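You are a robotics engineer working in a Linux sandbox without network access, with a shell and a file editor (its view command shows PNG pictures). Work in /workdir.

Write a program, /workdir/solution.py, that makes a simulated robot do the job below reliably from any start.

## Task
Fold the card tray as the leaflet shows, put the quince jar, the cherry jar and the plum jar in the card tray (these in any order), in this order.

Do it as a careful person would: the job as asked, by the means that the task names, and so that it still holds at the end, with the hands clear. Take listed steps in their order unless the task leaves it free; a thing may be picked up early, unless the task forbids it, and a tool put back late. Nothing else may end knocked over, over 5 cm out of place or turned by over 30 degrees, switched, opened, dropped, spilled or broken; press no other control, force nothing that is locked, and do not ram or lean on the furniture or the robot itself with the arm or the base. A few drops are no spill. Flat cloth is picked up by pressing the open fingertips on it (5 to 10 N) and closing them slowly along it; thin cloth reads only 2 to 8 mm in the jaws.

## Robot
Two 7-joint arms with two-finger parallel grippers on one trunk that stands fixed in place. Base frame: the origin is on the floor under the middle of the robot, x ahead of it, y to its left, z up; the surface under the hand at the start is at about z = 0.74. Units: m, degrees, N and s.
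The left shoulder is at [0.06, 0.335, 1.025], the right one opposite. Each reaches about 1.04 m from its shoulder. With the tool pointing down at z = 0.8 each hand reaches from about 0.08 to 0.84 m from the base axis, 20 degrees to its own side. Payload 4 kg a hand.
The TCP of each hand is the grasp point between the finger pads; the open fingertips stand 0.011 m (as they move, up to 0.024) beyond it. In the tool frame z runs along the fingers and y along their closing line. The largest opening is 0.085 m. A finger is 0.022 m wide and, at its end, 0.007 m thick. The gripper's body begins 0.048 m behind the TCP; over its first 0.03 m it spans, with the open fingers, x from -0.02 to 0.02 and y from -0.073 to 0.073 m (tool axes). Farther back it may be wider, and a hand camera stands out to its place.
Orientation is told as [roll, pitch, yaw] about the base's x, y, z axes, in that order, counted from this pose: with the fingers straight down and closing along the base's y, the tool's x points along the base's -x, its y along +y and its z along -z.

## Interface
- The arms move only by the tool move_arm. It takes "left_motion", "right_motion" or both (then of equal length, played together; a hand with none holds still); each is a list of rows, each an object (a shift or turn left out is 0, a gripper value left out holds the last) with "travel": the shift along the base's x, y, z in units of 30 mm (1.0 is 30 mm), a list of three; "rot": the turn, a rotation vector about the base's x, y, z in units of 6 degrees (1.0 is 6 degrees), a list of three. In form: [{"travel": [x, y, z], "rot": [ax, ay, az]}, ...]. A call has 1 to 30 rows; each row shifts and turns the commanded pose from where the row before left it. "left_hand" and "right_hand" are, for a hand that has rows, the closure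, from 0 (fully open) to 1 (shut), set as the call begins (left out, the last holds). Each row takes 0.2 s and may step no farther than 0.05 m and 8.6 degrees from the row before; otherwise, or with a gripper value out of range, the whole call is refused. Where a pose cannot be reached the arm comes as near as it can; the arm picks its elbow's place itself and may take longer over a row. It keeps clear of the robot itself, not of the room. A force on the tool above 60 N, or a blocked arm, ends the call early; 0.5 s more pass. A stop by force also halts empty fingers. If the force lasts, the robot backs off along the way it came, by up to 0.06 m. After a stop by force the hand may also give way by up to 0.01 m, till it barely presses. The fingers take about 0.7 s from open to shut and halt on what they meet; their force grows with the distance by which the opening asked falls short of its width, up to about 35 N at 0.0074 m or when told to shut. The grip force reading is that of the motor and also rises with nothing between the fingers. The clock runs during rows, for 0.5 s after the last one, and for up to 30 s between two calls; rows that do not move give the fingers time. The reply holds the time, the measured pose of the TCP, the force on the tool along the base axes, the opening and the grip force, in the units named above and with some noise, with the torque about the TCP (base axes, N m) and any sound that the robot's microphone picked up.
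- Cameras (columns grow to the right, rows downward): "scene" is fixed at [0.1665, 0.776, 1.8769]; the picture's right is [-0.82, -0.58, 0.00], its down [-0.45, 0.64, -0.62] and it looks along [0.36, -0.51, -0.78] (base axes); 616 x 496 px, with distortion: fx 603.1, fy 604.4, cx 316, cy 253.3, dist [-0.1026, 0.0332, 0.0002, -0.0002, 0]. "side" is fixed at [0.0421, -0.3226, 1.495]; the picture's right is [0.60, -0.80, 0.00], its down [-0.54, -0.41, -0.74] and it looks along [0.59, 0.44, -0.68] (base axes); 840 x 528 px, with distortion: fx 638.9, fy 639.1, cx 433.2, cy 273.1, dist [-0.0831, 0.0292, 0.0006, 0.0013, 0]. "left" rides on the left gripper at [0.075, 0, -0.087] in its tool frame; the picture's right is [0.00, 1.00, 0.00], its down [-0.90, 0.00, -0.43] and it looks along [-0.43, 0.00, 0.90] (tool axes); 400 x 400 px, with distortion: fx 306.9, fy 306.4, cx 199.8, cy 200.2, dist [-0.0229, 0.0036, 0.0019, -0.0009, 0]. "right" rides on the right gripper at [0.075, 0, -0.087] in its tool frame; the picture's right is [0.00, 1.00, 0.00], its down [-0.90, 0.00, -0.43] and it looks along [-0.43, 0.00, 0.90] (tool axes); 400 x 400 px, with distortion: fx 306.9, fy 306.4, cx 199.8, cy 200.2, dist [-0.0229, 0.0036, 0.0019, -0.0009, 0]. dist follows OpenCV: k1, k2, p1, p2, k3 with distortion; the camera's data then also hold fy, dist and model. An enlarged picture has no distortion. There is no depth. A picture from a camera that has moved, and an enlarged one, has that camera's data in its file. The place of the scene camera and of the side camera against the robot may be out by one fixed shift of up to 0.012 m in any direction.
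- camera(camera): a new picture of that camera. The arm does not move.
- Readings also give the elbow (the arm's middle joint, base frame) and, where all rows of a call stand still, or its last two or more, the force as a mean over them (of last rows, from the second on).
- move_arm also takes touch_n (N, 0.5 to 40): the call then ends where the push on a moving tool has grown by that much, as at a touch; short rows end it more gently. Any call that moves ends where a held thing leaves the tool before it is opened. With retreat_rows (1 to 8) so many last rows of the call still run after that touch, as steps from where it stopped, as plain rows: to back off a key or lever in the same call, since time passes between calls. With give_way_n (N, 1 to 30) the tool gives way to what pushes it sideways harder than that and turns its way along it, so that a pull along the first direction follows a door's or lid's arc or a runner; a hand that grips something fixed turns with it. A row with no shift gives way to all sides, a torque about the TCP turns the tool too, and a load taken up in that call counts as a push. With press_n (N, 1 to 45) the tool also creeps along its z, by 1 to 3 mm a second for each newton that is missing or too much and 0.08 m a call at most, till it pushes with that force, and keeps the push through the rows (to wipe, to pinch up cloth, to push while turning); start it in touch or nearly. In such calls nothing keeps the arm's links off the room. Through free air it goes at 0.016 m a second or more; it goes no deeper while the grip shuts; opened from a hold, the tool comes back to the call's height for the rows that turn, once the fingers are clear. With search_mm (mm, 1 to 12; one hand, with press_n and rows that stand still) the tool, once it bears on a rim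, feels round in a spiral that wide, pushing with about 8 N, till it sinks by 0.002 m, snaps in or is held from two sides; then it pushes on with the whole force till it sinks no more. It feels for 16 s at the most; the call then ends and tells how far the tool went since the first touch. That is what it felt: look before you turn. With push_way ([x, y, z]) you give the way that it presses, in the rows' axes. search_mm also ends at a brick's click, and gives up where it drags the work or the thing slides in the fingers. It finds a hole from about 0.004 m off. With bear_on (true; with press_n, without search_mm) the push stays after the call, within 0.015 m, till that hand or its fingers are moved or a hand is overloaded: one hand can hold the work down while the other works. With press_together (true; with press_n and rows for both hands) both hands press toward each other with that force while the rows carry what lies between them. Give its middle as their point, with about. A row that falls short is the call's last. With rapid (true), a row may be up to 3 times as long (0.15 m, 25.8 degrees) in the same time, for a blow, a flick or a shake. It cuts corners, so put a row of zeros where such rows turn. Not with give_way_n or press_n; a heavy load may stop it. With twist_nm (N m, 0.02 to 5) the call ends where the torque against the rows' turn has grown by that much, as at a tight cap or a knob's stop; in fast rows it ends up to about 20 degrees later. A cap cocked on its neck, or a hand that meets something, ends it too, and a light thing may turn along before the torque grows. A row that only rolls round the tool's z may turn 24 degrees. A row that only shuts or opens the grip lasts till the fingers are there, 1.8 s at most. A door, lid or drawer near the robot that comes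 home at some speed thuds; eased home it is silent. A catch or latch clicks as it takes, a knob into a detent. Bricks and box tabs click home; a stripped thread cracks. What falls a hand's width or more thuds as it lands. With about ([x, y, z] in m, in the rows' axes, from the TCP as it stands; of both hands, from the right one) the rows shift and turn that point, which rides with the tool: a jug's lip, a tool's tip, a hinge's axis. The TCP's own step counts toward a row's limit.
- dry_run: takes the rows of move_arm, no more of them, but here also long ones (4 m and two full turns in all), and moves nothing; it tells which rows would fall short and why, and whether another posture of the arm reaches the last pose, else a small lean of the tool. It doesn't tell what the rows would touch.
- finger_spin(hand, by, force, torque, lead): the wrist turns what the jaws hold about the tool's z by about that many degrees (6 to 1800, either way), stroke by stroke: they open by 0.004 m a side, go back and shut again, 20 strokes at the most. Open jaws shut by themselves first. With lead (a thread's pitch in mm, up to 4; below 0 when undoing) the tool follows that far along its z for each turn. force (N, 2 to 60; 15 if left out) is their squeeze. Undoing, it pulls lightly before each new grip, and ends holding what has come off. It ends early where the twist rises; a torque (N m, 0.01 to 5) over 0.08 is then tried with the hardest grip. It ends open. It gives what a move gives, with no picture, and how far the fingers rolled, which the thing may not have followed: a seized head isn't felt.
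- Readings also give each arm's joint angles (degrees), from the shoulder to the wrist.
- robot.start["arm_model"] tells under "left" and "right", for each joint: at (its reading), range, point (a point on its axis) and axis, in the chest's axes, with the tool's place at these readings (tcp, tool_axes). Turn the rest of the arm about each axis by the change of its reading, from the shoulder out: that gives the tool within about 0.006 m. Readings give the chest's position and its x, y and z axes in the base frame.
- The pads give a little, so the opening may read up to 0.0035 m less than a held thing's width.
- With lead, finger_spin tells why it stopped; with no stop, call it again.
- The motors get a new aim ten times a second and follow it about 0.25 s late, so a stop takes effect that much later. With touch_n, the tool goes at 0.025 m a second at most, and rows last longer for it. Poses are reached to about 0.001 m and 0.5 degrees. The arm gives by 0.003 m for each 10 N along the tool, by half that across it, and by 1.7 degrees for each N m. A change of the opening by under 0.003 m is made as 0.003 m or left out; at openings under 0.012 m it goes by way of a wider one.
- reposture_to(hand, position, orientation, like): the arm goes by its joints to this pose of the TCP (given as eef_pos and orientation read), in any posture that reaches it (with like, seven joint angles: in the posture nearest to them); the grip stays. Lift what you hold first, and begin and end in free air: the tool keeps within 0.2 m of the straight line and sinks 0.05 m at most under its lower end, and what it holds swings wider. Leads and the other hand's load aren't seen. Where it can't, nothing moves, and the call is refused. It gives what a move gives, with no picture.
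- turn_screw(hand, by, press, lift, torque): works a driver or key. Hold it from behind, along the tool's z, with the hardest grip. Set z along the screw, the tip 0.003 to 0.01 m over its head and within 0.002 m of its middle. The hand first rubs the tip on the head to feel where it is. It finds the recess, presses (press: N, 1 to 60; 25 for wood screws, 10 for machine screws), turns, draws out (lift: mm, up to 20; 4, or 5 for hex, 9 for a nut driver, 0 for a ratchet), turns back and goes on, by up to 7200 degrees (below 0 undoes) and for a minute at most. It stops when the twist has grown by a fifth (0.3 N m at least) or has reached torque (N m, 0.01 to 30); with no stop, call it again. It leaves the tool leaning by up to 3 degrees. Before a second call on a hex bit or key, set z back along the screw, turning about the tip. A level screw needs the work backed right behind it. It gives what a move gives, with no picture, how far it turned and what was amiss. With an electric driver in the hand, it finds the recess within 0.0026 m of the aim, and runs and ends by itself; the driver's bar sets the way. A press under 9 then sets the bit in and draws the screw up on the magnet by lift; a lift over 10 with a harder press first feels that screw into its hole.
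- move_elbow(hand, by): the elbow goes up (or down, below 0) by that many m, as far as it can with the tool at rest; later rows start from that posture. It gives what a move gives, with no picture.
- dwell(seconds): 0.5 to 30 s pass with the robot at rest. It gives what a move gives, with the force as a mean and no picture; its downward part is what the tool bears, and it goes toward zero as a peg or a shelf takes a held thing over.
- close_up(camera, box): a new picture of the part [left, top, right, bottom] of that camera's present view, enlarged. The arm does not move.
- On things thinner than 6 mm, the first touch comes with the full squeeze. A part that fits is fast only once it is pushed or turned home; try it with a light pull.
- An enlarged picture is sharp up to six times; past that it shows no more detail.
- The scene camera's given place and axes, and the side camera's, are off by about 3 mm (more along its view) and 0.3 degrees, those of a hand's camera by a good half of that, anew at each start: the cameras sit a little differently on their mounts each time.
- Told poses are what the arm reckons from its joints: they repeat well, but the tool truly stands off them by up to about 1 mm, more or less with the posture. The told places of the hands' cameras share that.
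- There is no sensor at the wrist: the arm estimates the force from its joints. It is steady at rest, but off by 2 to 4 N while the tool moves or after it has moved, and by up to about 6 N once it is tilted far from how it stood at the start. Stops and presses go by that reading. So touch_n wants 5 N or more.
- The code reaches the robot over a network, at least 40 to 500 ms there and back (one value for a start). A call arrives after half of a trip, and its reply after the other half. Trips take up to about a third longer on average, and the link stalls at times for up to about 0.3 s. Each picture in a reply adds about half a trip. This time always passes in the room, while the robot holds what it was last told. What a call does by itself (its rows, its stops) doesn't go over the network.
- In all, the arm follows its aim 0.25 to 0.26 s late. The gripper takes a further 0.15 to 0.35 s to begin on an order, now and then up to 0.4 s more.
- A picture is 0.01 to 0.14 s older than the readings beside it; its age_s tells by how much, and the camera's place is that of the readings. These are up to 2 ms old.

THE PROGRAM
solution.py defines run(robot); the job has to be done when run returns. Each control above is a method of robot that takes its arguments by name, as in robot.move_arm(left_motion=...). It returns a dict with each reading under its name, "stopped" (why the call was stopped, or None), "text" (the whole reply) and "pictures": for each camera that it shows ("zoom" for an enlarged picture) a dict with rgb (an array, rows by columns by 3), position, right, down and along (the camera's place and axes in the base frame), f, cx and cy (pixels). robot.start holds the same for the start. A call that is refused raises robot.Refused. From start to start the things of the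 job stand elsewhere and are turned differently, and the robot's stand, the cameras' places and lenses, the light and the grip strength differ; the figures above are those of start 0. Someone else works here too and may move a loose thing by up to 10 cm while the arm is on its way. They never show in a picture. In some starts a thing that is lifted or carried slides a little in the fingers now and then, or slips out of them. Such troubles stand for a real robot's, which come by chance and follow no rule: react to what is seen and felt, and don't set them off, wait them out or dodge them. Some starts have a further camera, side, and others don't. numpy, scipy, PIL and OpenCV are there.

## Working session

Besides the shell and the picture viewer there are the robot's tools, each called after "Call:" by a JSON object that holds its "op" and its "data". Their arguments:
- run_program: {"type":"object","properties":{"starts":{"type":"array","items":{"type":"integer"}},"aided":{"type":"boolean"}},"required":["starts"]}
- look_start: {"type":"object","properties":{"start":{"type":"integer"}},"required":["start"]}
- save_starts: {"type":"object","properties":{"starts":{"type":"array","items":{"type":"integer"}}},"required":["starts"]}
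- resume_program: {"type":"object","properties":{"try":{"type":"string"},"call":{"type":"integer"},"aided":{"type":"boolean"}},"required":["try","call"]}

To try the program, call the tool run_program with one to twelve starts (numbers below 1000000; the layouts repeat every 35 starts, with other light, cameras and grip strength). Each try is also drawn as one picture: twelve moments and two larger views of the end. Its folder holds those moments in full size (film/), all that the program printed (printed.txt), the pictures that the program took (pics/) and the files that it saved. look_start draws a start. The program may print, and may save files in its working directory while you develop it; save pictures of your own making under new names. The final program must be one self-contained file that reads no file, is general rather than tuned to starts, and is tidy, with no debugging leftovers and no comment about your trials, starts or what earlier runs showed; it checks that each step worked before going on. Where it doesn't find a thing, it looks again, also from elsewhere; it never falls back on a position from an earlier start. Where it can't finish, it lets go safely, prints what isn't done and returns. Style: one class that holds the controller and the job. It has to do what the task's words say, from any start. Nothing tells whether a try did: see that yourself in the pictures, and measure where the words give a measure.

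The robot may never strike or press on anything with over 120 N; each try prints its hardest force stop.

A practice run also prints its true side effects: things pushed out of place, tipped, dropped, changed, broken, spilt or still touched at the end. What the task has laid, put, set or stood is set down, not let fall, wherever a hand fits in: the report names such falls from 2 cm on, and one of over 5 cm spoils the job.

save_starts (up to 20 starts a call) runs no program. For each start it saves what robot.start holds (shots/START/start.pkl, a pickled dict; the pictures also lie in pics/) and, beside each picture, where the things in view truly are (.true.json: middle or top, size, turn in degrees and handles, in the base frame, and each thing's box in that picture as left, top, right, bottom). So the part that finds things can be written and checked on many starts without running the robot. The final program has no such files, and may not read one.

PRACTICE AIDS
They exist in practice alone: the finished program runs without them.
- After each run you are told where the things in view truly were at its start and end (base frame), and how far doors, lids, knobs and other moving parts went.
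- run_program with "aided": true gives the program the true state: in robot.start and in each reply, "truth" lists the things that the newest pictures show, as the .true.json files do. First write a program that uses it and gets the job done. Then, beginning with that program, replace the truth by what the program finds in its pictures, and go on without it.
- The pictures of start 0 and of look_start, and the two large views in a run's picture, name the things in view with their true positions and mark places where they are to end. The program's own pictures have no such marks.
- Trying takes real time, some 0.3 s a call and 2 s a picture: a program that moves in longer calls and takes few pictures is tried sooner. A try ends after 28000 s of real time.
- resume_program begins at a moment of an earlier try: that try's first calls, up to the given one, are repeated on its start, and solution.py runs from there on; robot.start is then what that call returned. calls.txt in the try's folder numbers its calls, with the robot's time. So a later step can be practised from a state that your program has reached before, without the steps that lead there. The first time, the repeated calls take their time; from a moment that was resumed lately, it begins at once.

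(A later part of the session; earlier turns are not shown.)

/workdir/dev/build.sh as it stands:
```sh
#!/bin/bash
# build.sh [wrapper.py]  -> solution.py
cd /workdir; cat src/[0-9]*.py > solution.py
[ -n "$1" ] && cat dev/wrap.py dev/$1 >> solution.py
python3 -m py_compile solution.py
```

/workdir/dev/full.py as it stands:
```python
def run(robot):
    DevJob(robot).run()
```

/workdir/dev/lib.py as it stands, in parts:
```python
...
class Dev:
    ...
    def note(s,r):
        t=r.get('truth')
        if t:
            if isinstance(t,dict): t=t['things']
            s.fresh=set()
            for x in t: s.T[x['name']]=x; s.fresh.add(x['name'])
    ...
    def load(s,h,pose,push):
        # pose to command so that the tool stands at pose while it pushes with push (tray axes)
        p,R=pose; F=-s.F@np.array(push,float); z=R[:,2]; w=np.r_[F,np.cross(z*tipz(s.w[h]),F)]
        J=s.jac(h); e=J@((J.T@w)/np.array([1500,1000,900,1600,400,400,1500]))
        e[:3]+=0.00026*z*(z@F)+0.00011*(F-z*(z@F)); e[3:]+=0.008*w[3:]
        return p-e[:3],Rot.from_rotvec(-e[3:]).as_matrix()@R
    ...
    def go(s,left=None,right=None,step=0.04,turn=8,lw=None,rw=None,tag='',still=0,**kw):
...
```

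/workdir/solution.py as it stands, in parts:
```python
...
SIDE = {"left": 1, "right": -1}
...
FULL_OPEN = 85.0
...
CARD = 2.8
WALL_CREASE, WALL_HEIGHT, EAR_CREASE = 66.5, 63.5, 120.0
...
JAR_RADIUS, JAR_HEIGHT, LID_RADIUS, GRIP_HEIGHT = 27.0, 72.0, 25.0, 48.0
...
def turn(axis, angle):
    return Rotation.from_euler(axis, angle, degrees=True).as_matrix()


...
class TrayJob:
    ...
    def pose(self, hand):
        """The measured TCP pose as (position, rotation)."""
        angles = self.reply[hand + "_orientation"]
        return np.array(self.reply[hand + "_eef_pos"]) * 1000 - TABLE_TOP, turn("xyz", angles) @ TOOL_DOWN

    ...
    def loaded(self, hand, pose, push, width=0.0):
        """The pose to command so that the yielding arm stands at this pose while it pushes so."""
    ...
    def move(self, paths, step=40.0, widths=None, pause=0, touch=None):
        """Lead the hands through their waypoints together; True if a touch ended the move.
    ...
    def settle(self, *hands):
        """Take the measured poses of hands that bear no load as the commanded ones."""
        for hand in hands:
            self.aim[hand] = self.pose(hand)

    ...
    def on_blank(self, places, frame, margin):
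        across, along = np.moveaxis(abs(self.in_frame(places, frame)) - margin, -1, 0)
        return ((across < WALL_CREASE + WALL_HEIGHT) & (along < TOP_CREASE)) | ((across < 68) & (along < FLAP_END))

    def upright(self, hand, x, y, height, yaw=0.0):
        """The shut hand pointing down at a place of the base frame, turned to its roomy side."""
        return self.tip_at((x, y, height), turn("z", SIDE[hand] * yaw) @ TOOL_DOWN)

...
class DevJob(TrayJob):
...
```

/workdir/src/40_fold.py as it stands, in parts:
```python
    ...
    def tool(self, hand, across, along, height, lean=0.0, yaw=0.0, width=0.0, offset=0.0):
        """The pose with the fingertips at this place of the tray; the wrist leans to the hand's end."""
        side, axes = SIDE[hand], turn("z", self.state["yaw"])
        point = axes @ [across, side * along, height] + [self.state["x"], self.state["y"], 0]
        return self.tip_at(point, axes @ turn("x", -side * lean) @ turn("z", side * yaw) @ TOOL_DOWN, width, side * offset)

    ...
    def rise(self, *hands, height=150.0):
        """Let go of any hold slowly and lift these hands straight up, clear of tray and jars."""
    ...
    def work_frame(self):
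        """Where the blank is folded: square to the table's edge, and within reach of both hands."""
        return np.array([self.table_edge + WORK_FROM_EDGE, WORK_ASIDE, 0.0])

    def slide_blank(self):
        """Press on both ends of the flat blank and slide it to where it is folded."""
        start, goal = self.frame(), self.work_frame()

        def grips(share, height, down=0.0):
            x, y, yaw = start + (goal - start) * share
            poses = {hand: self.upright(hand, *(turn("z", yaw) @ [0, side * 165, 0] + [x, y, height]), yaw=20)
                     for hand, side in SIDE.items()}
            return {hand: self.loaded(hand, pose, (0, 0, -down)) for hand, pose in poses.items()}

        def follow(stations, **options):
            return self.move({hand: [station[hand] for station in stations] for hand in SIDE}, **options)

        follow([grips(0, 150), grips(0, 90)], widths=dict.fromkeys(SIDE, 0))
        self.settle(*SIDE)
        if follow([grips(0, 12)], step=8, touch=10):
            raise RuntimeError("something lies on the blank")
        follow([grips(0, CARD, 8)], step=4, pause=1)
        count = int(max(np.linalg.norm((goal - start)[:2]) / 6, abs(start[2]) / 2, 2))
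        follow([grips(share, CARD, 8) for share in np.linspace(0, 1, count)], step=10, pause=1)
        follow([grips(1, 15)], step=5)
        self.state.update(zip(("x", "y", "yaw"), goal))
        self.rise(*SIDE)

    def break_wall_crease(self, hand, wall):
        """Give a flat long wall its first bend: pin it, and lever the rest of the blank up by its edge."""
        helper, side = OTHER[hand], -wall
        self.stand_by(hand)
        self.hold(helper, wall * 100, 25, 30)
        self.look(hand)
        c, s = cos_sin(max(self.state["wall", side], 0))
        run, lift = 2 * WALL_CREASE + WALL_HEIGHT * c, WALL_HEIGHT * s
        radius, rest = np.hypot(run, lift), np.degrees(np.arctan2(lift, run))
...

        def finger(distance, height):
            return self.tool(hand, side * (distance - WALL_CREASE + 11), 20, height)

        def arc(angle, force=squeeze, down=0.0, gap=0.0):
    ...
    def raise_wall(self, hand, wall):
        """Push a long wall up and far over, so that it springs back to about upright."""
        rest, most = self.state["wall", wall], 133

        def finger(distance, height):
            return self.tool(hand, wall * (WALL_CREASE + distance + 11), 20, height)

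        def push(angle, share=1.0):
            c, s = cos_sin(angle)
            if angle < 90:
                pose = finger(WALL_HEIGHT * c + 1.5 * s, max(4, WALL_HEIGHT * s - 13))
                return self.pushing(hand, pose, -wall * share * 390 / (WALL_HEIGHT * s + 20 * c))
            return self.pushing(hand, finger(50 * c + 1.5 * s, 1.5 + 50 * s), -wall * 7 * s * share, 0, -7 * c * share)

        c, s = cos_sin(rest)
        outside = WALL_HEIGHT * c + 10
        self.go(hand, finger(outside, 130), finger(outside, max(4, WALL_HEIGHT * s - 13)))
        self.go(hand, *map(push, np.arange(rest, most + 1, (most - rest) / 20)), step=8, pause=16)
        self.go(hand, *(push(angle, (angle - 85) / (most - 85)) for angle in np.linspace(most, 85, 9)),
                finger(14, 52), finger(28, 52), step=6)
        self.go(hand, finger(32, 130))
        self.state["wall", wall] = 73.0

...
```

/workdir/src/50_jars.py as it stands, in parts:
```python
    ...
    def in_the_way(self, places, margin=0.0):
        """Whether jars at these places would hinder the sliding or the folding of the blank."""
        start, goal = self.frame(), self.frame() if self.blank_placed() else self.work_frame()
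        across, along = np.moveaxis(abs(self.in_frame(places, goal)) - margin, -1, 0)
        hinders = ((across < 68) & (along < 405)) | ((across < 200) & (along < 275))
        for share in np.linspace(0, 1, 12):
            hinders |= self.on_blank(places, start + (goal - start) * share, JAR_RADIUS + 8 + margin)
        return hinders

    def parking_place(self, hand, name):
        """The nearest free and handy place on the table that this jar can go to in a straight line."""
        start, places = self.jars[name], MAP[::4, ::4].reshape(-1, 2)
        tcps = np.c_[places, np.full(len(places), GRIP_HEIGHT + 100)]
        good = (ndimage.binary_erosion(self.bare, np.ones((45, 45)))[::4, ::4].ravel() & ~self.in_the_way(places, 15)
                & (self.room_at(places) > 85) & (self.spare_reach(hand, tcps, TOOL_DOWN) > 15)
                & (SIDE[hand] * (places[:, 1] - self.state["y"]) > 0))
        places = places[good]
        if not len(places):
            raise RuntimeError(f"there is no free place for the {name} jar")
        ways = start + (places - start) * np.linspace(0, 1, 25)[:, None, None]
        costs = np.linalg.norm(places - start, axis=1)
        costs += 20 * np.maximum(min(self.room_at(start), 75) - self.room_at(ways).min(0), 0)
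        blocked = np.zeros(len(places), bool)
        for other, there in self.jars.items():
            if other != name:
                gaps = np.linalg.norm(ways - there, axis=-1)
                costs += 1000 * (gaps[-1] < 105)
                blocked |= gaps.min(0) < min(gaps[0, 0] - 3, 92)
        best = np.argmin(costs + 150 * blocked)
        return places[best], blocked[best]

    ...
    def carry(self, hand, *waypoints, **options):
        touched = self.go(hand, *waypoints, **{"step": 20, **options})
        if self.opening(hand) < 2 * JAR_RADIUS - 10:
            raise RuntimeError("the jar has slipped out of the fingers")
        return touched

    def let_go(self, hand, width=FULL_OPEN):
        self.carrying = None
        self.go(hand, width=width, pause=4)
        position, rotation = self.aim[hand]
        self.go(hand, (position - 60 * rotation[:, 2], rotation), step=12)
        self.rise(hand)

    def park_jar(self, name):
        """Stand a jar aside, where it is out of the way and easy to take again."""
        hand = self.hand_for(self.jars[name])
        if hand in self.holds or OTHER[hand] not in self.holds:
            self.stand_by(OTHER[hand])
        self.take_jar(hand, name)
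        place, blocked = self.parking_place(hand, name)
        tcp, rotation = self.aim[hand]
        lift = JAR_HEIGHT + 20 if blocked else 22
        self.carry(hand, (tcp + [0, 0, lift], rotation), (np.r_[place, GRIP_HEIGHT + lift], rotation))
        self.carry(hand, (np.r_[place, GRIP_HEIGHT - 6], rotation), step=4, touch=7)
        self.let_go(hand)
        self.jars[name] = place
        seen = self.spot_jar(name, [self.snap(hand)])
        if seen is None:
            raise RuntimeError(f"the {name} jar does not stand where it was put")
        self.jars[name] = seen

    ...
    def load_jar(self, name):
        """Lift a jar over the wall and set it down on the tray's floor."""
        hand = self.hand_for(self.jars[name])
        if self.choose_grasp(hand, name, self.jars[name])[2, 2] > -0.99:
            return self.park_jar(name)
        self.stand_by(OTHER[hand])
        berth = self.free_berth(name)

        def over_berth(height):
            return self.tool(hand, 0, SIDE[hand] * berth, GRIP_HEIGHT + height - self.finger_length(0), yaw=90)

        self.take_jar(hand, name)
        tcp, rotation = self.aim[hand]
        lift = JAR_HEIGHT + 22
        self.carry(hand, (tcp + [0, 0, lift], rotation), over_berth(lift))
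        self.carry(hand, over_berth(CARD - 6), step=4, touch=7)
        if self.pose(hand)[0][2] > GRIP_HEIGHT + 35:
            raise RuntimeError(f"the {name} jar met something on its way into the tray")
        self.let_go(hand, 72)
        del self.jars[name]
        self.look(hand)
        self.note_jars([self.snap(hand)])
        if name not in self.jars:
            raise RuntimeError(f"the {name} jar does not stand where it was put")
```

Call:
{"op": "run_program", "data": {"starts": [20], "aided": true}}

```text
start 20: the program crashed; ended at 261 s after 140 calls; force stops 0; side effects: none; picture: runs/050_start20/film.png
truly, at the start (base frame, m): card tray middle [0.498, 0.08, 0.741], turned -98.0 degrees; quince jar middle [0.54, 0.473, 0.776], turned -148.0 degrees; card tray inside top [0.502, 0.08, 0.743], turned -98.0 degrees; cherry jar middle [0.515, -0.421, 0.776], turned -160.0 degrees; plum jar middle [0.5, -0.311, 0.776], turned -101.0 degrees; card tray front wall middle [0.401, 0.095, 0.741], turned to 0.0 degrees (shut 90.0, open 0.0); card tray left front ear middle [0.424, 0.243, 0.741], turned to 0.0 degrees (shut 90.0, open 0.0); card tray left outer wall middle [0.52, 0.234, 0.741], turned to 0.0 degrees (shut 90.0, open 0.0); card tray right inner wall middle [0.465, -0.141, 0.741], turned to 0.0 degrees (shut 90.0, open 0.0); card tray left wall top middle [0.525, 0.268, 0.741], turned to 0.0 degrees (shut 90.0, open 0.0); card tray right wall top middle [0.47, -0.108, 0.741], turned to 0.0 degrees (shut 90.0, open 0.0); card tray back wall middle [0.595, 0.066, 0.741], turned to 0.0 degrees (shut 90.0, open 0.0); card tray left inner wall middle [0.53, 0.302, 0.741], turned to 0.0 degrees (shut 90.0, open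 0.0); card tray left back ear middle [0.615, 0.215, 0.741], turned to 0.0 degrees (shut 90.0, open 0.0); card tray right outer wall middle [0.475, -0.073, 0.741], turned to 0.0 degrees (shut 90.0, open 0.0); card tray right front ear middle [0.38, -0.054, 0.741], turned to 0.0 degrees (shut 90.0, open 0.0)
truly, at the end (base frame, m): card tray middle [0.479, 0.07, 0.741], turned -92.0 degrees; quince jar middle [0.576, 0.471, 0.776], turned -147.0 degrees; card tray inside top [0.483, 0.07, 0.743], turned -92.0 degrees; cherry jar middle [0.515, -0.421, 0.776], turned -160.0 degrees; plum jar middle [0.56, -0.305, 0.776], turned -98.0 degrees; card tray back wall middle [0.552, 0.068, 0.772], turned to 76.6 degrees (shut 90.0, open 0.0); card tray front wall middle [0.381, 0.074, 0.749], turned to 13.3 degrees (shut 90.0, open 0.0); card tray right outer wall middle [0.473, -0.084, 0.742], turned to 0.1 degrees (shut 90.0, open 0.0); card tray right back ear middle [0.547, -0.082, 0.771], turned to -0.3 degrees (shut 90.0, open 0.0); card tray right front ear middle [0.377, -0.076, 0.748], turned to 0.1 degrees (shut 90.0, open 0.0); card tray right wall top middle [0.472, -0.119, 0.742], turned to 0.1 degrees (shut 90.0, open 0.0); card tray right inner wall middle [0.47, -0.154, 0.742], turned to -0.0 degrees (shut 90.0, open 0.0); card tray left outer wall middle [0.484, 0.225, 0.742], turned to 0.1 degrees (shut 90.0, open 0.0); card tray left back ear middle [0.558, 0.218, 0.771], turned to -0.3 degrees (shut 90.0, open 0.0); card tray left front ear middle [0.388, 0.224, 0.748], turned to 0.0 degrees (shut 90.0, open 0.0); card tray left wall top middle [0.485, 0.26, 0.742], turned to 0.1 degrees (shut 90.0, open 0.0)
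truly, parts that move: card tray front wall turns from 90 (shut) to 0 (open) degrees: 0 at the start, 0 to 34.7 on the way, 13.3 at the end; card tray left front ear turns from 90 (shut) to 0 (open) degrees: 0 at the start, 0 to 0 on the way, 0 at the end; card tray left outer wall turns from 90 (shut) to 0 (open) degrees: 0 at the start, 0 to 2.9 on the way, 0.1 at the end; card tray right inner wall turns from 90 (shut) to 0 (open) degrees: 0 at the start, 0 to 0 on the way, -0 at the end; card tray left wall top turns from 90 (shut) to 0 (open) degrees: 0 at the start, 0 to 0.1 on the way, 0.1 at the end; card tray right wall top turns from 90 (shut) to 0 (open) degrees: 0 at the start, 0 to 0.1 on the way, 0.1 at the end; card tray back wall turns from 90 (shut) to 0 (open) degrees: 0 at the start, 0 to 134.2 on the way, 76.6 at the end; card tray left inner wall turns from 90 (shut) to 0 (open) degrees: 0 at the start, 0 to 0 on the way, -0 at the end
Could not raise the long walls: the left hand fell short of a pose
Traceback (most recent call last):
  File "solution.py", line 1163, in run
    DevJob(robot).run()
    ~~~~~~~~~~~~~~~~~^^
  File "solution.py", line 1083, in run
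    self.withdraw()
    ~~~~~~~~~~~~~^^
  File "solution.py", line 1068, in withdraw
    self.rise(*SIDE, height=200)
    ~~~~~~~~~^^^^^^^^^^^^^^^^^^^
  File "solution.py", line 566, in rise
    self.go(hand, (position + [0, 0, missing], rotation), step=30)
    ~~~~~~~^^^^^^^^^^^^^^^^^^^^^^^^^^^^^^^^^^^^^^^^^^^^^^^^^^^^^^^
  File "solution.py", line 188, in go
    return self.move({hand: list(waypoints)} if waypoints else {}, step, widths, pause, touch)
           ~~~~~~~~~^^^^^^^^^^^^^^^^^^^^^^^^^^^^^^^^^^^^^^^^^^^^^^^^^^^^^^^^^^^^^^^^^^^^^^^^^^
  File "solution.py", line 168, in move
    stop = self.send({hand: route[:30] for hand, route in routes.items()}, widths, touch)
  File "solution.py", line 1134, in send
    try: return TrayJob.send(s,routes,widths,touch)
                ~~~~~~~~~~~~^^^^^^^^^^^^^^^^^^^^^^^
  File "solution.py", line 152, in send
    raise RuntimeError(f"the {hand} hand fell short of a pose")
RuntimeError: the right hand fell short of a pose
```

```bash
cd /workdir; W=230 ./lg 050 '.' | tail -n 130; tail -n 5 runs/050_start20/calls.txt
```

```text
## 050_start20
STEP 0 t=0/0 look the table over edge None 
[1] survey L(390,170,319.7) F(0,0,0) R(389,-170,319.7) F(2,0,-1) |498,80,1 a-8 
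[4] survey L(590,169,319.2) F(0,1,0) R(591,-169,319.3) F(1,0,-1) |498,80,1 a-8 
[7] survey L(590,410,319.7) F(0,1,1) R(590,-411,319.9) F(1,0,-1) |498,80,1 a-8 
FIT True ag0.998 0.7s [498.3 80. -8.6] err(0.3,0.0,-0.6) 
STEP 9 t=8/12 move the plum jar aside edge 348.0 q[541.8 471.6] c[515.9 -418.3] p[501.2 -308.4]
[10] stand_by L(-40,220,170.6) F(0,1,1) |0,0,1 a1 
[11] take_jar R(61,-383,121.5) F(0,2,1) w85 |0,0,1 a1 
JARERR plum [499.7 -307.4] [500. -311. 36.]
[13] take_jar R(59,-383,95.8) F(0,0,-1) w85 |0,0,1 a1 
[14] take_jar R(59,-383,35.7) F(1,1,0) w85 |0,0,1 a1 
[15] take_jar R(59,-383,27.5) F(1,1,0) w54 |0,0,1 a1 
[16] park_jar R(119,-371,50.0) F(0,1,0) w54 |0,0,1 a1 
[17] park_jar R(119,-371,50.0) F(0,0,0) w54 |0,0,1 a1 row 3 (right hand): touch
[18] let_go R(118,-371,58.5) F(1,1,0) w85 |0,0,1 a1 
[19] let_go R(118,-370,118.4) F(1,-1,0) w85 |0,0,1 a1 
[20] rise R(118,-371,163.4) F(1,-1,-1) w85 |0,0,1 a1 
JARERR plum [559.7 -301.4] [560. -305. 36.]
STEP 21 t=30/38 slide the blank into place edge 348.0 q[541.8 471.6] c[515.9 -418.3] p[559.7 -301.4]
[22] calibrate L(-90,150,269.5) F(-1,2,1) R(-89,-150,269.8) F(1,-1,0) |0,0,1 a1 
[25] calibrate L(1,170,200.0) F(-1,-1,0) R(1,-170,199.8) F(1,1,1) |0,0,1 a1 
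[28] calibrate L(-60,149,170.8) F(0,2,1) R(-60,-150,169.9) F(2,0,2) |0,0,1 a1 
FIT True ag0.996 0.3s [498.2 80.1 -8.3] err(0.2,0.1,-0.3) 
CAL [0.9 1. -3.3 0.8 1.3 0.4] [0.9 1.4 -0.4 0.3 0.8 -0.1] (np.float64(0.9), np.float64(0.2))
[31] slide_blank L(0,164,90.2) F(-1,0,1) R(1,-166,89.8) F(3,0,0) |-1,0,1 a0 
[32] slide_blank L(0,166,12.3) F(-1,1,1) R(-1,-165,11.6) F(1,0,1) |-1,0,1 a0 
[33] slide_blank L(0,166,1.9) F(0,2,7) R(-2,-165,2.6) F(-1,0,7) |-1,0,1 a0 
[34] slide_blank L(-46,151,2.0) F(3,2,5) R(-2,-175,2.5) F(-1,2,8) |-17,-7,1 a5 
[35] slide_blank L(-48,150,15.4) F(0,1,-2) R(-1,-176,15.5) F(1,0,0) |-17,-8,1 a5 
[36] rise L(1,166,150.1) F(1,1,0) |9,2,1 a-3 
[37] rise R(-1,-165,150.2) F(1,-1,0) |9,2,1 a-3 
[38] stand_by R(-40,-220,170.4) F(1,0,0) |9,2,1 a-3 
[39] look L(1,141,220.9) F(1,1,0) |9,2,1 a-3 
[41] look L(-69,180,270.6) F(1,2,0) |9,2,1 a-3 
FIT True ag0.998 0.1s [483.4 72.2 -3.3] err(1.4,0.2,-0.3) 
STEP 42 t=62/82 move the quince jar aside edge 348.0 q[540.2 472.2] c[515.9 -418.3] p[559.7 -301.4]
[43] stand_by R(-41,-219,170.0) F(0,0,-1) |-1,0,1 a0 
[44] take_jar L(34,402,121.1) F(-1,1,1) w85 |-1,0,1 a0 
[46] take_jar L(34,404,97.1) F(-2,2,2) w85 |-1,0,1 a0 
[47] take_jar L(34,404,37.1) F(1,0,2) w85 |-1,0,1 a0 
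[48] take_jar L(34,404,28.7) F(1,0,2) w53 |-1,0,1 a0 
[49] park_jar L(53,404,50.0) F(0,1,-2) w53 |-1,0,1 a0 
[50] park_jar L(53,404,28.5) F(1,0,-2) w53 |-1,0,1 a0 row 7 (left hand): touch
[51] let_go L(53,403,37.2) F(1,0,1) w85 |-1,0,1 a0 
[52] let_go L(53,403,96.9) F(0,2,1) w85 |-1,0,1 a0 
[53] rise L(53,403,162.9) F(0,1,0) w85 |-1,0,1 a0 
STEP 54 t=82/105 slide the blank into place edge 348.0 q[560.4 471.8] c[515.9 -418.3] p[559.7 -301.4]
[55] slide_blank L(0,163,89.9) F(-1,1,1) R(0,-165,89.6) F(0,0,0) |-1,0,1 a0 
[56] slide_blank L(-1,166,11.7) F(2,2,1) R(0,-165,11.8) F(1,0,0) |-1,0,1 a0 
[57] slide_blank L(-1,166,2.1) F(0,2,7) R(0,-165,2.6) F(0,-1,9) |-1,0,1 a0 
[58] slide_blank L(-18,163,1.9) F(4,1,6) R(-1,-166,2.6) F(1,1,8) |-5,-1,1 a1 
[59] slide_blank L(-20,163,14.8) F(-1,2,0) R(0,-168,15.0) F(0,-1,0) |-5,-1,2 a1 
[60] rise L(-1,167,150.4) F(0,2,0) |5,1,2 a-2 
[61] rise R(0,-165,150.1) F(0,1,0) |5,1,2 a-2 
[62] stand_by R(-40,-220,170.5) F(1,0,0) |5,1,2 a-2 
[63] look L(0,141,220.4) F(0,2,1) |5,1,2 a-2 
[65] look L(-70,181,271.2) F(0,1,1) |5,1,2 a-2 
FIT True ag0.998 0.1s [478. 70.9 -2. ] err(0.0,-0.1,0.0) 
STEP 66 t=103/130 move the quince jar aside edge 348.0 q[559.4 471.7] c[515.9 -418.3] p[559.7 -301.4]
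[67] stand_by R(-39,-219,169.3) F(1,-1,0) |0,0,2 a0 
[68] take_jar L(67,403,120.3) F(0,1,0) w85 |0,0,2 a0 
[70] take_jar L(68,404,96.7) F(0,2,1) w85 |0,0,2 a0 
[71] take_jar L(68,404,36.7) F(1,1,0) w85 |0,0,2 a0 
[72] take_jar L(68,404,27.9) F(1,1,0) w53 |0,0,2 a0 
[73] park_jar L(84,404,50.2) F(0,0,-1) w53 |0,0,2 a0 
[74] park_jar L(84,404,28.1) F(0,0,-1) w53 |0,0,2 a0 row 7 (left hand): touch
[75] let_go L(84,404,36.7) F(0,0,1) w85 |0,0,2 a0 
[76] let_go L(84,404,96.5) F(0,1,0) w85 |0,0,2 a0 
[77] rise L(84,404,163.7) F(0,1,0) w85 |0,0,2 a0 
STEP 78 t=122/154 crease the far wall edge 348.0 q[576.6 471.9] c[515.9 -418.3] p[559.7 -301.4]
[79] stand_by L(-40,219,170.3) F(0,3,0) |0,0,2 a0 
[80] hold R(100,-24,93.7) F(0,0,1) |0,0,2 a0 
[81] hold R(100,-25,14.1) F(1,-1,2) |0,0,2 a0 
[82] hold R(99,-26,3.3) F(0,2,29) |0,0,2 a0 
[83] look L(-1,140,221.0) F(0,2,0) |0,0,2 a0 
[85] look L(-70,179,271.1) F(2,0,0) |0,0,2 a0 
FIT True ag0.998 0.1s [478.5 70.5 -1.9] err(0.5,-0.5,0.1) 
[87] break_wall_crease L(-147,20,10.4) F(1,1,0) |0,0,2 a0 
[88] break_wall_crease L(-144,21,-1.3) F(1,2,1) |0,0,2 a0 
[89] break_wall_crease L(-141,20,-0.8) F(-12,1,2) R(99,-26,3.2) F(4,3,30) |0,0,2 a0 
[90] break_wall_crease L(-94,21,127.3) F(-9,4,8) NW=7 FW=38 LO=3 RO=3 |15,0,43 a0 t39 
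[91] break_wall_crease L(-128,21,68.2) F(-9,2,5) NW=2 FW=20 LO=3 RO=3 |4,0,24 a0 t20 
[92] break_wall_crease L(-142,21,67.3) F(2,2,1) R(99,-26,3.4) F(1,2,17) NW=1 FW=15 LO=3 RO=3 |2,0,19 a0 t15 
[93] break_wall_crease L(-161,20,129.8) F(2,1,0) NW=1 FW=15 LO=3 RO=3 |2,0,19 a0 t15 
[94] rise R(99,-26,31.5) F(-1,0,0) NW=1 FW=15 |1,0,1 a0 
[95] rise R(99,-26,150.5) F(0,0,0) NW=1 FW=15 |1,0,1 a0 
[96] stand_by R(-41,-220,169.7) F(1,0,0) NW=1 FW=15 |1,0,1 a0 
[97] rise L(-161,20,149.7) F(1,1,-1) NW=1 FW=15 |1,0,1 a0 
[98] look L(0,140,218.7) F(1,0,1) NW=1? FW=15 |1,0,1 a0 
[100] look L(-70,179,269.1) F(0,1,1) NW=1 FW=15 |1,0,1 a0 
FIT True ag0.998 0.4s [479.5 70.8 -1.9] err(0.5,-0.2,0.1) FW=17
STEP 101 t=172/234 crease the near wall edge 348.0 q[576.1 470.4] c[515.9 -418.3] p[559.7 -301.4]
[102] stand_by L(-40,220,170.2) F(0,1,1) NW=1 FW=15? |-1,0,1 a0 
[103] hold R(-100,-25,93.2) F(0,0,1) NW=1 FW=15 |-1,0,1 a0 
[104] hold R(-100,-25,15.0) F(1,1,0) NW=1 FW=15 |-1,0,1 a0 
[105] hold R(-100,-26,3.1) F(0,1,30) FW=15 |-1,0,2 a0 
[106] look L(0,140,221.2) F(-1,1,1) FW=15 |-1,0,2 a0 
[108] look L(-70,180,271.1) F(1,0,1) FW=15 |-1,0,2 a0 
FIT True ag0.998 0.1s [480. 70.9 -1.8] err(1.0,-0.1,0.2) FW=16
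[110] break_wall_crease L(146,19,11.0) F(2,1,2) FW=15 |-1,0,2 a0 
[111] break_wall_crease L(137,19,6.9) F(6,1,2) R(-101,-26,3.1) F(-2,1,28) FW=15 |-1,0,1 a0 
[112] break_wall_crease L(77,19,124.9) F(2,2,1) NW=35 FW=33 LO=1 RO=2 |-13,0,40 a0 t35 
[113] break_wall_crease L(116,19,70.9) F(4,4,4) NW=17 FW=27 LO=2 RO=2 |-4,0,21 a0 t17 
[114] break_wall_crease L(134,19,73.7) F(0,4,1) R(-101,-26,3.5) F(-1,0,15) NW=13 FW=20 LO=2 RO=2 |-3,0,17 a0 t13 
[115] break_wall_crease L(158,19,131.5) F(1,1,0) NW=13 FW=20 LO=2 RO=2 |-3,0,17 a0 t13 
[116] rise R(-101,-25,31.3) F(0,-1,1) NW=13 FW=20 |-1,0,1 a0 
[117] rise R(-100,-25,150.8) F(-2,0,0) NW=13 FW=20 |-1,0,1 a0 
[118] stand_by R(-40,-221,170.7) F(2,0,1) NW=13 FW=20 |-1,0,1 a0 
[119] rise L(159,19,150.4) F(2,1,1) NW=13 FW=20 |-1,0,1 a0 
[120] look L(0,138,220.6) F(0,0,-1) NW=13? FW=20 |-1,0,1 a0 
[122] look L(-70,179,271.4) F(1,1,0) NW=13 FW=20 |-1,0,1 a0 
FIT True ag0.998 0.4s [479.2 71.2 -2. ] err(0.2,0.2,-0.0) NW=11 FW=19
STEP 123 t=219/306 raise the long walls edge 348.0 q[575.8 471.7] c[515.9 -418.3] p[559.7 -301.4]
[124] stand_by L(-40,220,169.1) F(0,0,0) NW=13 FW=20? |0,0,1 a0 
[125] hold R(-1,-35,91.6) F(1,0,1) NW=13 FW=20 |0,0,1 a0 
[126] hold R(1,-35,11.4) F(2,0,1) NW=13 FW=20 |0,0,1 a0 
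[127] hold R(1,-36,2.4) F(0,1,30) NW=13 FW=20 |0,0,1 a0 
[128] look L(0,139,219.9) F(-1,3,0) NW=13 FW=20 |0,0,1 a0 
[130] look L(-70,179,270.7) F(1,0,1) NW=13 FW=20 |0,0,1 a0 
FIT True ag0.998 0.1s [479.5 70.5 -2. ] err(0.5,-0.5,0.0) NW=11 FW=18
[132] raise_wall L(148,20,6.7) F(0,1,1) NW=13 FW=20 |0,0,1 a0 
[133] raise_wall L(44,20,36.3) F(5,1,3) NW=13 FW=134 |0,0,1 a0 
[134] raise_wall L(44,20,36.3) F(5,1,3) NW=13 FW=134 |0,0,1 a0 
[135] raise_wall L(105,20,51.8) F(-1,1,1) NW=13 FW=77 |0,-1,1 a0 
[136] raise_wall L(109,20,128.4) F(1,0,0) NW=13 FW=77 |0,-1,1 a0 
[137] raise_wall L(25,20,129.4) F(1,0,1) NW=13 FW=77 |0,-1,1 a0 left hand out of reach, approached as far as the arm can: row 3 (row 3: the arm would meet the other arm; short by 0.026 m and 0.0 degrees)
[138] rise L(25,20,200.6) F(0,0,0) NW=13 FW=77 |0,-1,1 a0 
[139] rise R(0,-35,28.6) F(1,-1,-1) NW=13 FW=77 |0,-1,1 a0 
[140] rise R(1,-34,40.6) F(1,0,0) NW=13 FW=77 |0,-1,1 a0 right hand out of reach, approached as far as the arm can: row 1 (row 1: the arm would meet the other arm; short by 0.017 m and 0.0 degrees)
136 254.2 s move_arm
137 256.2 s move_arm
138 257.4 s move_arm
139 260.1 s move_arm
140 260.9 s move_arm
```

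```bash
cd /workdir; ls runs/050_start20 runs/050_start20/film; sed -n 10,22p runs/050_start20/calls.txt; grep -n "def " dev/lib.py | head -60
```

```text
runs/050_start20:
calls.txt
film
film.png
fits.pkl
log.txt
pics
printed.txt
solution.py
state.pkl

runs/050_start20/film:
00_0s.png
01_19s.png
02_37s.png
03_53s.png
04_73s.png
05_90s.png
06_111s.png
07_133s.png
08_161s.png
09_194s.png
10_229s.png
11_261s.png
10 12.4 s move_arm
11 14.7 s move_arm
12 14.9 s camera
13 15.8 s move_arm
14 18.9 s move_arm
15 21.3 s move_arm
16 24.1 s move_arm
17 25.3 s move_arm
18 27.6 s move_arm
19 29.4 s move_arm
20 30.5 s move_arm
21 30.6 s camera
22 33.2 s move_arm
5:def rx(a): return Rot.from_euler('x',a,degrees=True).as_matrix()
6:def ry(a): return Rot.from_euler('y',a,degrees=True).as_matrix()
7:def rz(a): return Rot.from_euler('z',a,degrees=True).as_matrix()
8:def ori(rpy): return Rot.from_euler('xyz',rpy,degrees=True).as_matrix()@R0
9:def rpy(R): return Rot.from_matrix(R@R0).as_euler('xyz',degrees=True)
12:def log(*a):
14:def tipz(w):
18:    def __init__(s,robot):
23:    def meas(s,h): return np.array(s.last[h+'_eef_pos']),ori(s.last[h+'_orientation'])
24:    def sync(s,hs=('left','right')):
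26:    def note(s,r):
32:    def angles(s):
41:    def frame(s):
53:    def P(s,x,y,z): return s.c+s.F@np.array([x,y,z])/1000
54:    def loc(s,p): return s.F.T@(p-s.c)*1000
55:    def O(s,yaw=0,tx=0,ty=0):
58:    def tip(s,h,p,R,off=(0,0)):
60:    def jac(s,h):
67:    def load(s,h,pose,push):
73:    def where(s,h,off=(0,0)):
75:    def dense(s,h,wps,step,turn):
83:    def go(s,left=None,right=None,step=0.04,turn=8,lw=None,rw=None,tag='',still=0,**kw):
113:    def show(s,tag,hs=('left','right')):
120:    def zoom(s,cam,p,size):
130:def cs(a): return np.cos(np.radians(a)),np.sin(np.radians(a))
133:def park(d,h):
136:    def __init__(s,d,h,x,y,tilt=30,yaw=0,tx=0,over=True):
140:    def at(s,fx,fy,fz): return s.d.load(s.h,s.pose,(fx,fy,-fz))
141:    def press(s,fz,fx=0,fy=0): s.d.go(**{s.h:[s.pose,s.at(fx,fy,fz)]},step=0.005,still=1,tag='hold')
142:    def off(s,z=100): s.d.go(**{s.h:[s.pose]},step=0.008,tag='unload'); s.d.go(**{s.h:[s.d.tip(s.h,s.d.P(s.x,s.y,z),s.R)]},tag='hold off')
143:def lever(d,H,h,sx,Y,top=48,N=12,th0=0):
150:    def arc(a,n=N,dn=0,gap=0):
160:def wall(d,H,sx,h,Y,th0=20,top=133,back=0.006,wait=0):
163:    def push(a,f=1):
172:def ear(d,sx,h,top=142,r=44,z=35):
174:    def at(a,z=z,gap=0):
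183:def ang(d,n): return d.T['card tray '+n]['now']
184:def repush(d,sx,h,Y,top,wait,th0=60):
187:    def push(a,f=1):
197:def curl(d,h,X=34,N=12,top=60):
202:    def arc(a,n=N,dn=0,gap=0):
208:def raise_end(d,h):
213:    def A(p):
216:    def up(a):
219:    def over(b,r=44):
222:def pull(d,h):
231:def edge(d,h,u,z,lean=0,w=0,X=0):
234:def raise2(d,h):
238:    def up(a,gap=0):
244:def reraise(d,h):
246:    def pol(r,a,lean):
255:def pull2(d,h,bear=24):
266:def crease(d,h,top=62):
268:    def at(t,F=8):
272:def roll(d,h):
282:def top(d,h):
287:def outer(d,h,u,z,lean,w,X=0):
290:def roll2(d,h):
297:def roll3(d,h,lean=-4):
305:def unpull(d,h):
```

View /workdir/runs/050_start20/film.png

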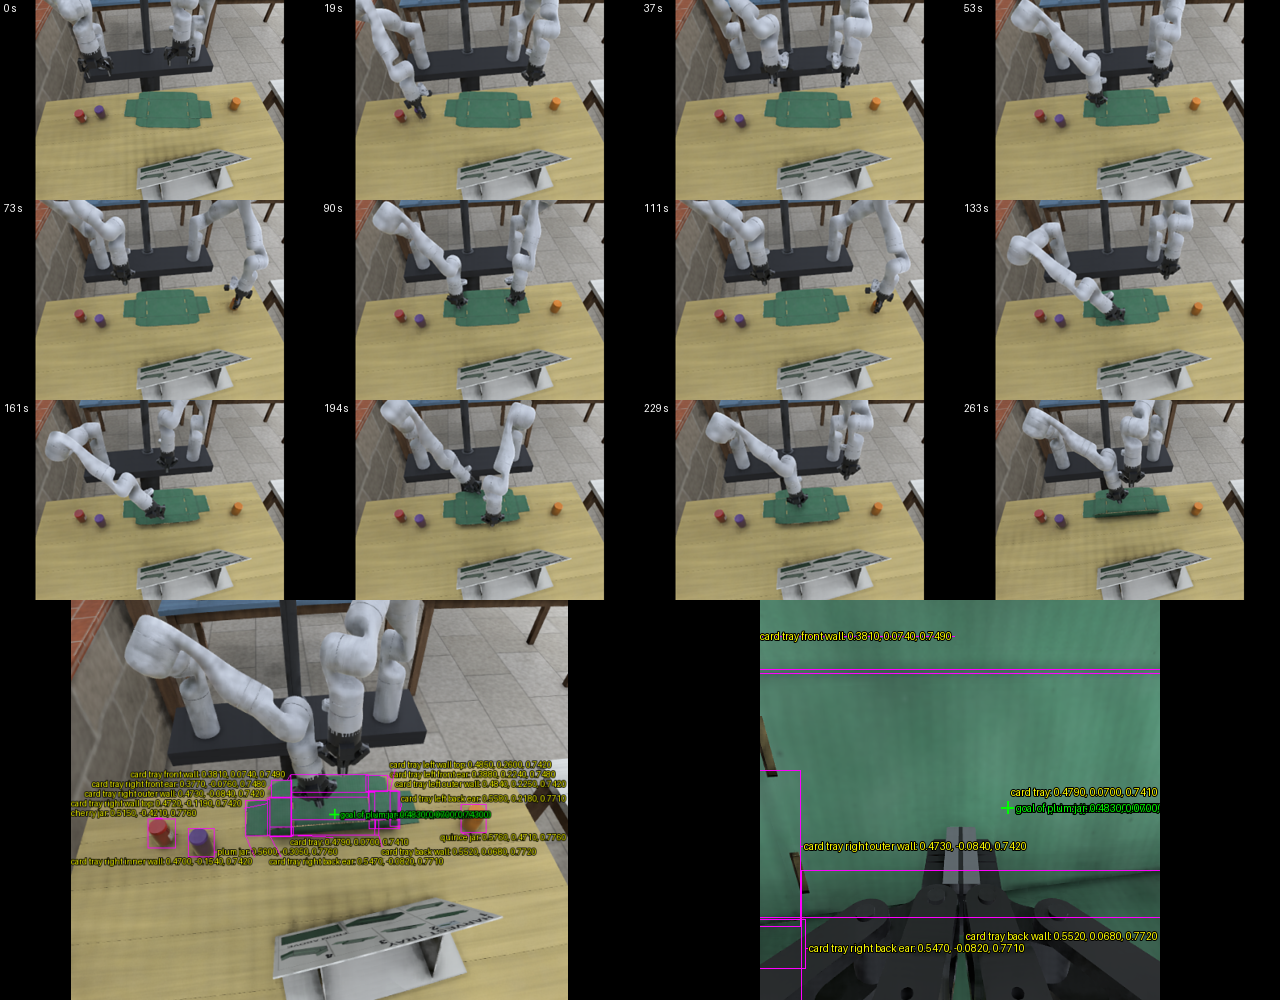

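```bash
cd /workdir; python3 - <<'EOF'
import re
p='src/40_fold.py'; s=open(p).read()
a=s.index('    def slide_blank(self):'); b=s.index('    def break_wall_crease')
s=s[:a]+'''    def notch(self, hand, frame, gap=0.0):
        """Where this hand's fingertips fit into a corner between end flap and ear; the two lie diagonally."""
        across = SIDE[hand] * np.copysign(63.7 + 12.7 + gap, self.state["yaw"])
        return turn("z", frame[2])[:2, :2] @ [across, SIDE[hand] * (181.5 + 12.7 + gap)] + frame[:2]

    def slide_blank(self):
        """Catch the flat blank by two opposite corners and slide it to where it is folded."""
        start, goal = self.frame(), self.work_frame()

        def corners(share, height, gap, down=0.0):
            frame = start + (goal - start) * share
            return {hand: self.loaded(hand, self.upright(hand, *self.notch(hand, frame, gap), height, 45 + side * frame[2]),
                                      (0, 0, -down)) for hand, side in SIDE.items()}

        def follow(stations, **options):
            return self.move({hand: [station[hand] for station in stations] for hand in SIDE}, **options)

        self.rise(*SIDE)
        follow([corners(0, 150, 6), corners(0, 90, 6)], widths=dict.fromkeys(SIDE, 0))
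        self.settle(*SIDE)
        if follow([corners(0, 8, 6)], step=8, touch=12):
            raise RuntimeError("something is in the way of the hands that are to slide the blank")
        follow([corners(0, 0, 6, 2), corners(0, 0, 1, 2)], step=4, pause=1)
        count = int(max(np.linalg.norm((goal - start)[:2]) / 8, abs(start[2]) / 2, 2))
        follow([corners(share, 0, 1, 2) for share in np.linspace(0, 1, count)], step=14, pause=1)
        follow([corners(1, 1, 5), corners(1, 15, 6)], step=5)
        self.state.update(zip(("x", "y", "yaw"), goal))
        self.rise(*SIDE)

'''+s[b:]
s=s.replace('''        def finger(distance, height):
            return self.tool(hand, wall * (WALL_CREASE + distance + 11), 20, height)
''','''        def finger(distance, height, along=20):
            return self.tool(hand, wall * (WALL_CREASE + distance + 11), along, height)
''')
s=s.replace('''        self.go(hand, finger(outside, 130), finger(outside, max(4, WALL_HEIGHT * s - 13)))''','''        self.go(hand, finger(outside, 130, 140), finger(outside, 130), finger(outside, max(4, WALL_HEIGHT * s - 13)))''')
s=s.replace('''        self.go(hand, finger(32, 130))
''','''        self.go(hand, finger(32, 130), finger(32, 130, 140))
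''')
open(p,'w').write(s)

p='src/50_jars.py'; s=open(p).read()
s=s.replace('''        for share in np.linspace(0, 1, 12):
            hinders |= self.on_blank(places, start + (goal - start) * share, JAR_RADIUS + 8 + margin)
        return hinders''','''        for frame in np.linspace(start, goal, 12):
            hinders |= self.on_blank(places, frame, JAR_RADIUS + 8 + margin)
            for hand in SIDE:
                hinders |= np.linalg.norm(places - self.notch(hand, frame), axis=-1) < 95 + margin
        return hinders''')
s=s.replace("~self.in_the_way(places, 15)","~self.in_the_way(places, 25)")
s=s.replace('''    def let_go(self, hand, width=FULL_OPEN):''','''    def set_down(self, hand, level):
        """Lower the jar till it stands on this level; a touch above it has to be felt twice."""
        position, rotation = self.aim[hand]
        felt = np.inf
        for _ in range(4):
            self.carry(hand, (np.r_[position[:2], GRIP_HEIGHT + level - 8], rotation), step=4, touch=10)
            felt, last = self.pose(hand)[0][2] - GRIP_HEIGHT - level, felt
            if felt < 3 or abs(felt - last) < 3:
                break
        if felt > 30:
            raise RuntimeError("the jar met something on its way down")

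    def let_go(self, hand, width=FULL_OPEN):''')
s=s.replace('''        self.carry(hand, (np.r_[place, GRIP_HEIGHT - 6], rotation), step=4, touch=7)
''','''        self.set_down(hand, 0)
''')
s=s.replace('''        self.carry(hand, over_berth(CARD - 6), step=4, touch=7)
        if self.pose(hand)[0][2] > GRIP_HEIGHT + 35:
            raise RuntimeError(f"the {name} jar met something on its way into the tray")
''','''        self.set_down(hand, CARD)
''')
open(p,'w').write(s)
EOF
cat > dev/resume.py <<'EOF'
def run(robot):
    j=DevJob(robot); f=open(STATE,'rb')
    while True:
        n,st,d=pickle.load(f)
        if n==CALL: break
    j.__dict__.update(d); j.note(robot.start); j.robot.n=n
    j.run()
EOF
cat > dev/res.sh <<'EOF'
#!/bin/bash
# res.sh RUN CALL [wrapper] -> solution.py resuming from the state saved at that STEP
cd /workdir; dev/build.sh ${3:-resume.py}; D=$(ls -d runs/$1*|head -1)
python3 - "$D" "$2" <<'P'
import sys,pickle,base64,zlib
f=open(sys.argv[1]+'/state.pkl','rb')
while True:
    n,st,d=pickle.load(f)
    if n==int(sys.argv[2]): break
print('resume at',n,st)
open('solution.py','a').write(f"\nimport base64,zlib\nSAVED=pickle.loads(zlib.decompress(base64.b64decode({base64.b64encode(zlib.compress(pickle.dumps((n,d)))) !r})))\n")
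P
EOF
cat > dev/resume.py <<'EOF'
def resumed(robot):
    j=DevJob(robot); n,d=SAVED
    j.__dict__.update(d); j.note(robot.start); j.robot.n=n
    return j
def run(robot):
    resumed(robot).run()
EOF
chmod +x dev/res.sh; dev/build.sh full.py; grep -n "arm_model" -r dev/lib.py dev/res.py | head; cat dev/res.py
```

```text
import sys,glob,pickle,re
D=glob.glob(f'/workdir/runs/{sys.argv[1]}*/')[0]; n=int(sys.argv[2])
k=sum(1 for l in open(D+'calls.txt') if 'move_arm' in l and int(l.split()[0])<=n)
f=open(D+'raw.pkl','rb'); recs=[]
while True:
    try: recs.append(pickle.load(f))
    except EOFError: break
tot=sum(1 for l in open(D+'calls.txt') if 'move_arm' in l)
tag,hs,cmd,r=recs[k-1-(tot-len(recs))]
print('RESUME=',{h:(p.tolist(),R.tolist()) for h,(p,R) in cmd.items()},' #',tag)
```

Call:
{"op": "run_program", "data": {"starts": [20], "aided": true}}

```text
start 20: the program ran to its end; ended at 557 s after 253 calls; force stops 0; side effects: none; picture: runs/051_start20/film.png
truly, at the start (base frame, m): card tray middle [0.498, 0.08, 0.741], turned -98.0 degrees; quince jar middle [0.54, 0.473, 0.776], turned -148.0 degrees; card tray inside top [0.502, 0.08, 0.743], turned -98.0 degrees; cherry jar middle [0.515, -0.421, 0.776], turned -160.0 degrees; plum jar middle [0.5, -0.311, 0.776], turned -101.0 degrees; card tray front wall middle [0.401, 0.095, 0.741], turned to 0.0 degrees (shut 90.0, open 0.0); card tray left front ear middle [0.424, 0.243, 0.741], turned to 0.0 degrees (shut 90.0, open 0.0); card tray left outer wall middle [0.52, 0.234, 0.741], turned to 0.0 degrees (shut 90.0, open 0.0); card tray right inner wall middle [0.465, -0.141, 0.741], turned to 0.0 degrees (shut 90.0, open 0.0); card tray left wall top middle [0.525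, 0.268, 0.741], turned to 0.0 degrees (shut 90.0, open 0.0); card tray right wall top middle [0.47, -0.108, 0.741], turned to 0.0 degrees (shut 90.0, open 0.0); card tray back wall middle [0.595, 0.066, 0.741], turned to 0.0 degrees (shut 90.0, open 0.0); card tray left inner wall middle [0.53, 0.302, 0.741], turned to 0.0 degrees (shut 90.0, open 0.0); card tray left back ear middle [0.615, 0.215, 0.741], turned to 0.0 degrees (shut 90.0, open 0.0); card tray right outer wall middle [0.475, -0.073, 0.741], turned to 0.0 degrees (shut 90.0, open 0.0); card tray right front ear middle [0.38, -0.054, 0.741], turned to 0.0 degrees (shut 90.0, open 0.0)
truly, at the end (base frame, m): card tray middle [0.479, 0.068, 0.741], turned -91.0 degrees; quince jar middle [0.585, 0.472, 0.776], turned -147.0 degrees; card tray inside top [0.483, 0.068, 0.743], turned -91.0 degrees; cherry jar middle [0.515, -0.421, 0.776], turned -160.0 degrees; plum jar middle [0.57, -0.307, 0.776], turned -101.0 degrees; card tray right inner wall middle [0.475, -0.117, 0.818], turned to 25.0 degrees (shut 90.0, open 0.0); card tray right wall top middle [0.475, -0.104, 0.787], turned to 1.4 degrees (shut 90.0, open 0.0); card tray right back ear middle [0.521, -0.06, 0.777], turned to 75.6 degrees (shut 90.0, open 0.0); card tray right front ear middle [0.431, -0.059, 0.778], turned to 74.8 degrees (shut 90.0, open 0.0); card tray right outer wall middle [0.476, -0.079, 0.763], turned to 43.1 degrees (shut 90.0, open 0.0); card tray back wall middle [0.552, 0.066, 0.772], turned to 77.3 degrees (shut 90.0, open 0.0); card tray front wall middle [0.405, 0.069, 0.772], turned to 76.8 degrees (shut 90.0, open 0.0); card tray left inner wall middle [0.482, 0.24, 0.826], turned to 24.4 degrees (shut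 90.0, open 0.0); card tray left front ear middle [0.436, 0.196, 0.778], turned to 76.1 degrees (shut 90.0, open 0.0); card tray left back ear middle [0.526, 0.194, 0.777], turned to 76.5 degrees (shut 90.0, open 0.0); card tray left wall top middle [0.482, 0.234, 0.792], turned to 8.1 degrees (shut 90.0, open 0.0)
truly, parts that move: card tray front wall turns from 90 (shut) to 0 (open) degrees: 0 at the start, 0 to 134.3 on the way, 76.8 at the end; card tray left front ear turns from 90 (shut) to 0 (open) degrees: 0 at the start, -0.3 to 129.3 on the way, 76.1 at the end; card tray left outer wall turns from 90 (shut) to 0 (open) degrees: 0 at the start, 0 to 92.7 on the way, 49.3 at the end; card tray right inner wall turns from 90 (shut) to 0 (open) degrees: 0 at the start, 0 to 51.1 on the way, 25 at the end; card tray left wall top turns from 90 (shut) to 0 (open) degrees: 0 at the start, 0 to 21 on the way, 8.1 at the end; card tray right wall top turns from 90 (shut) to 0 (open) degrees: 0 at the start, -0.5 to 11.6 on the way, 1.4 at the end; card tray back wall turns from 90 (shut) to 0 (open) degrees: 0 at the start, 0 to 135.1 on the way, 77.3 at the end; card tray left inner wall turns from 90 (shut) to 0 (open) degrees: 0 at the start, 0 to 49.8 on the way, 24.4 at the end
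Could not roll and lock the left end: the tray is not where it was, or not in the shape it should have
```

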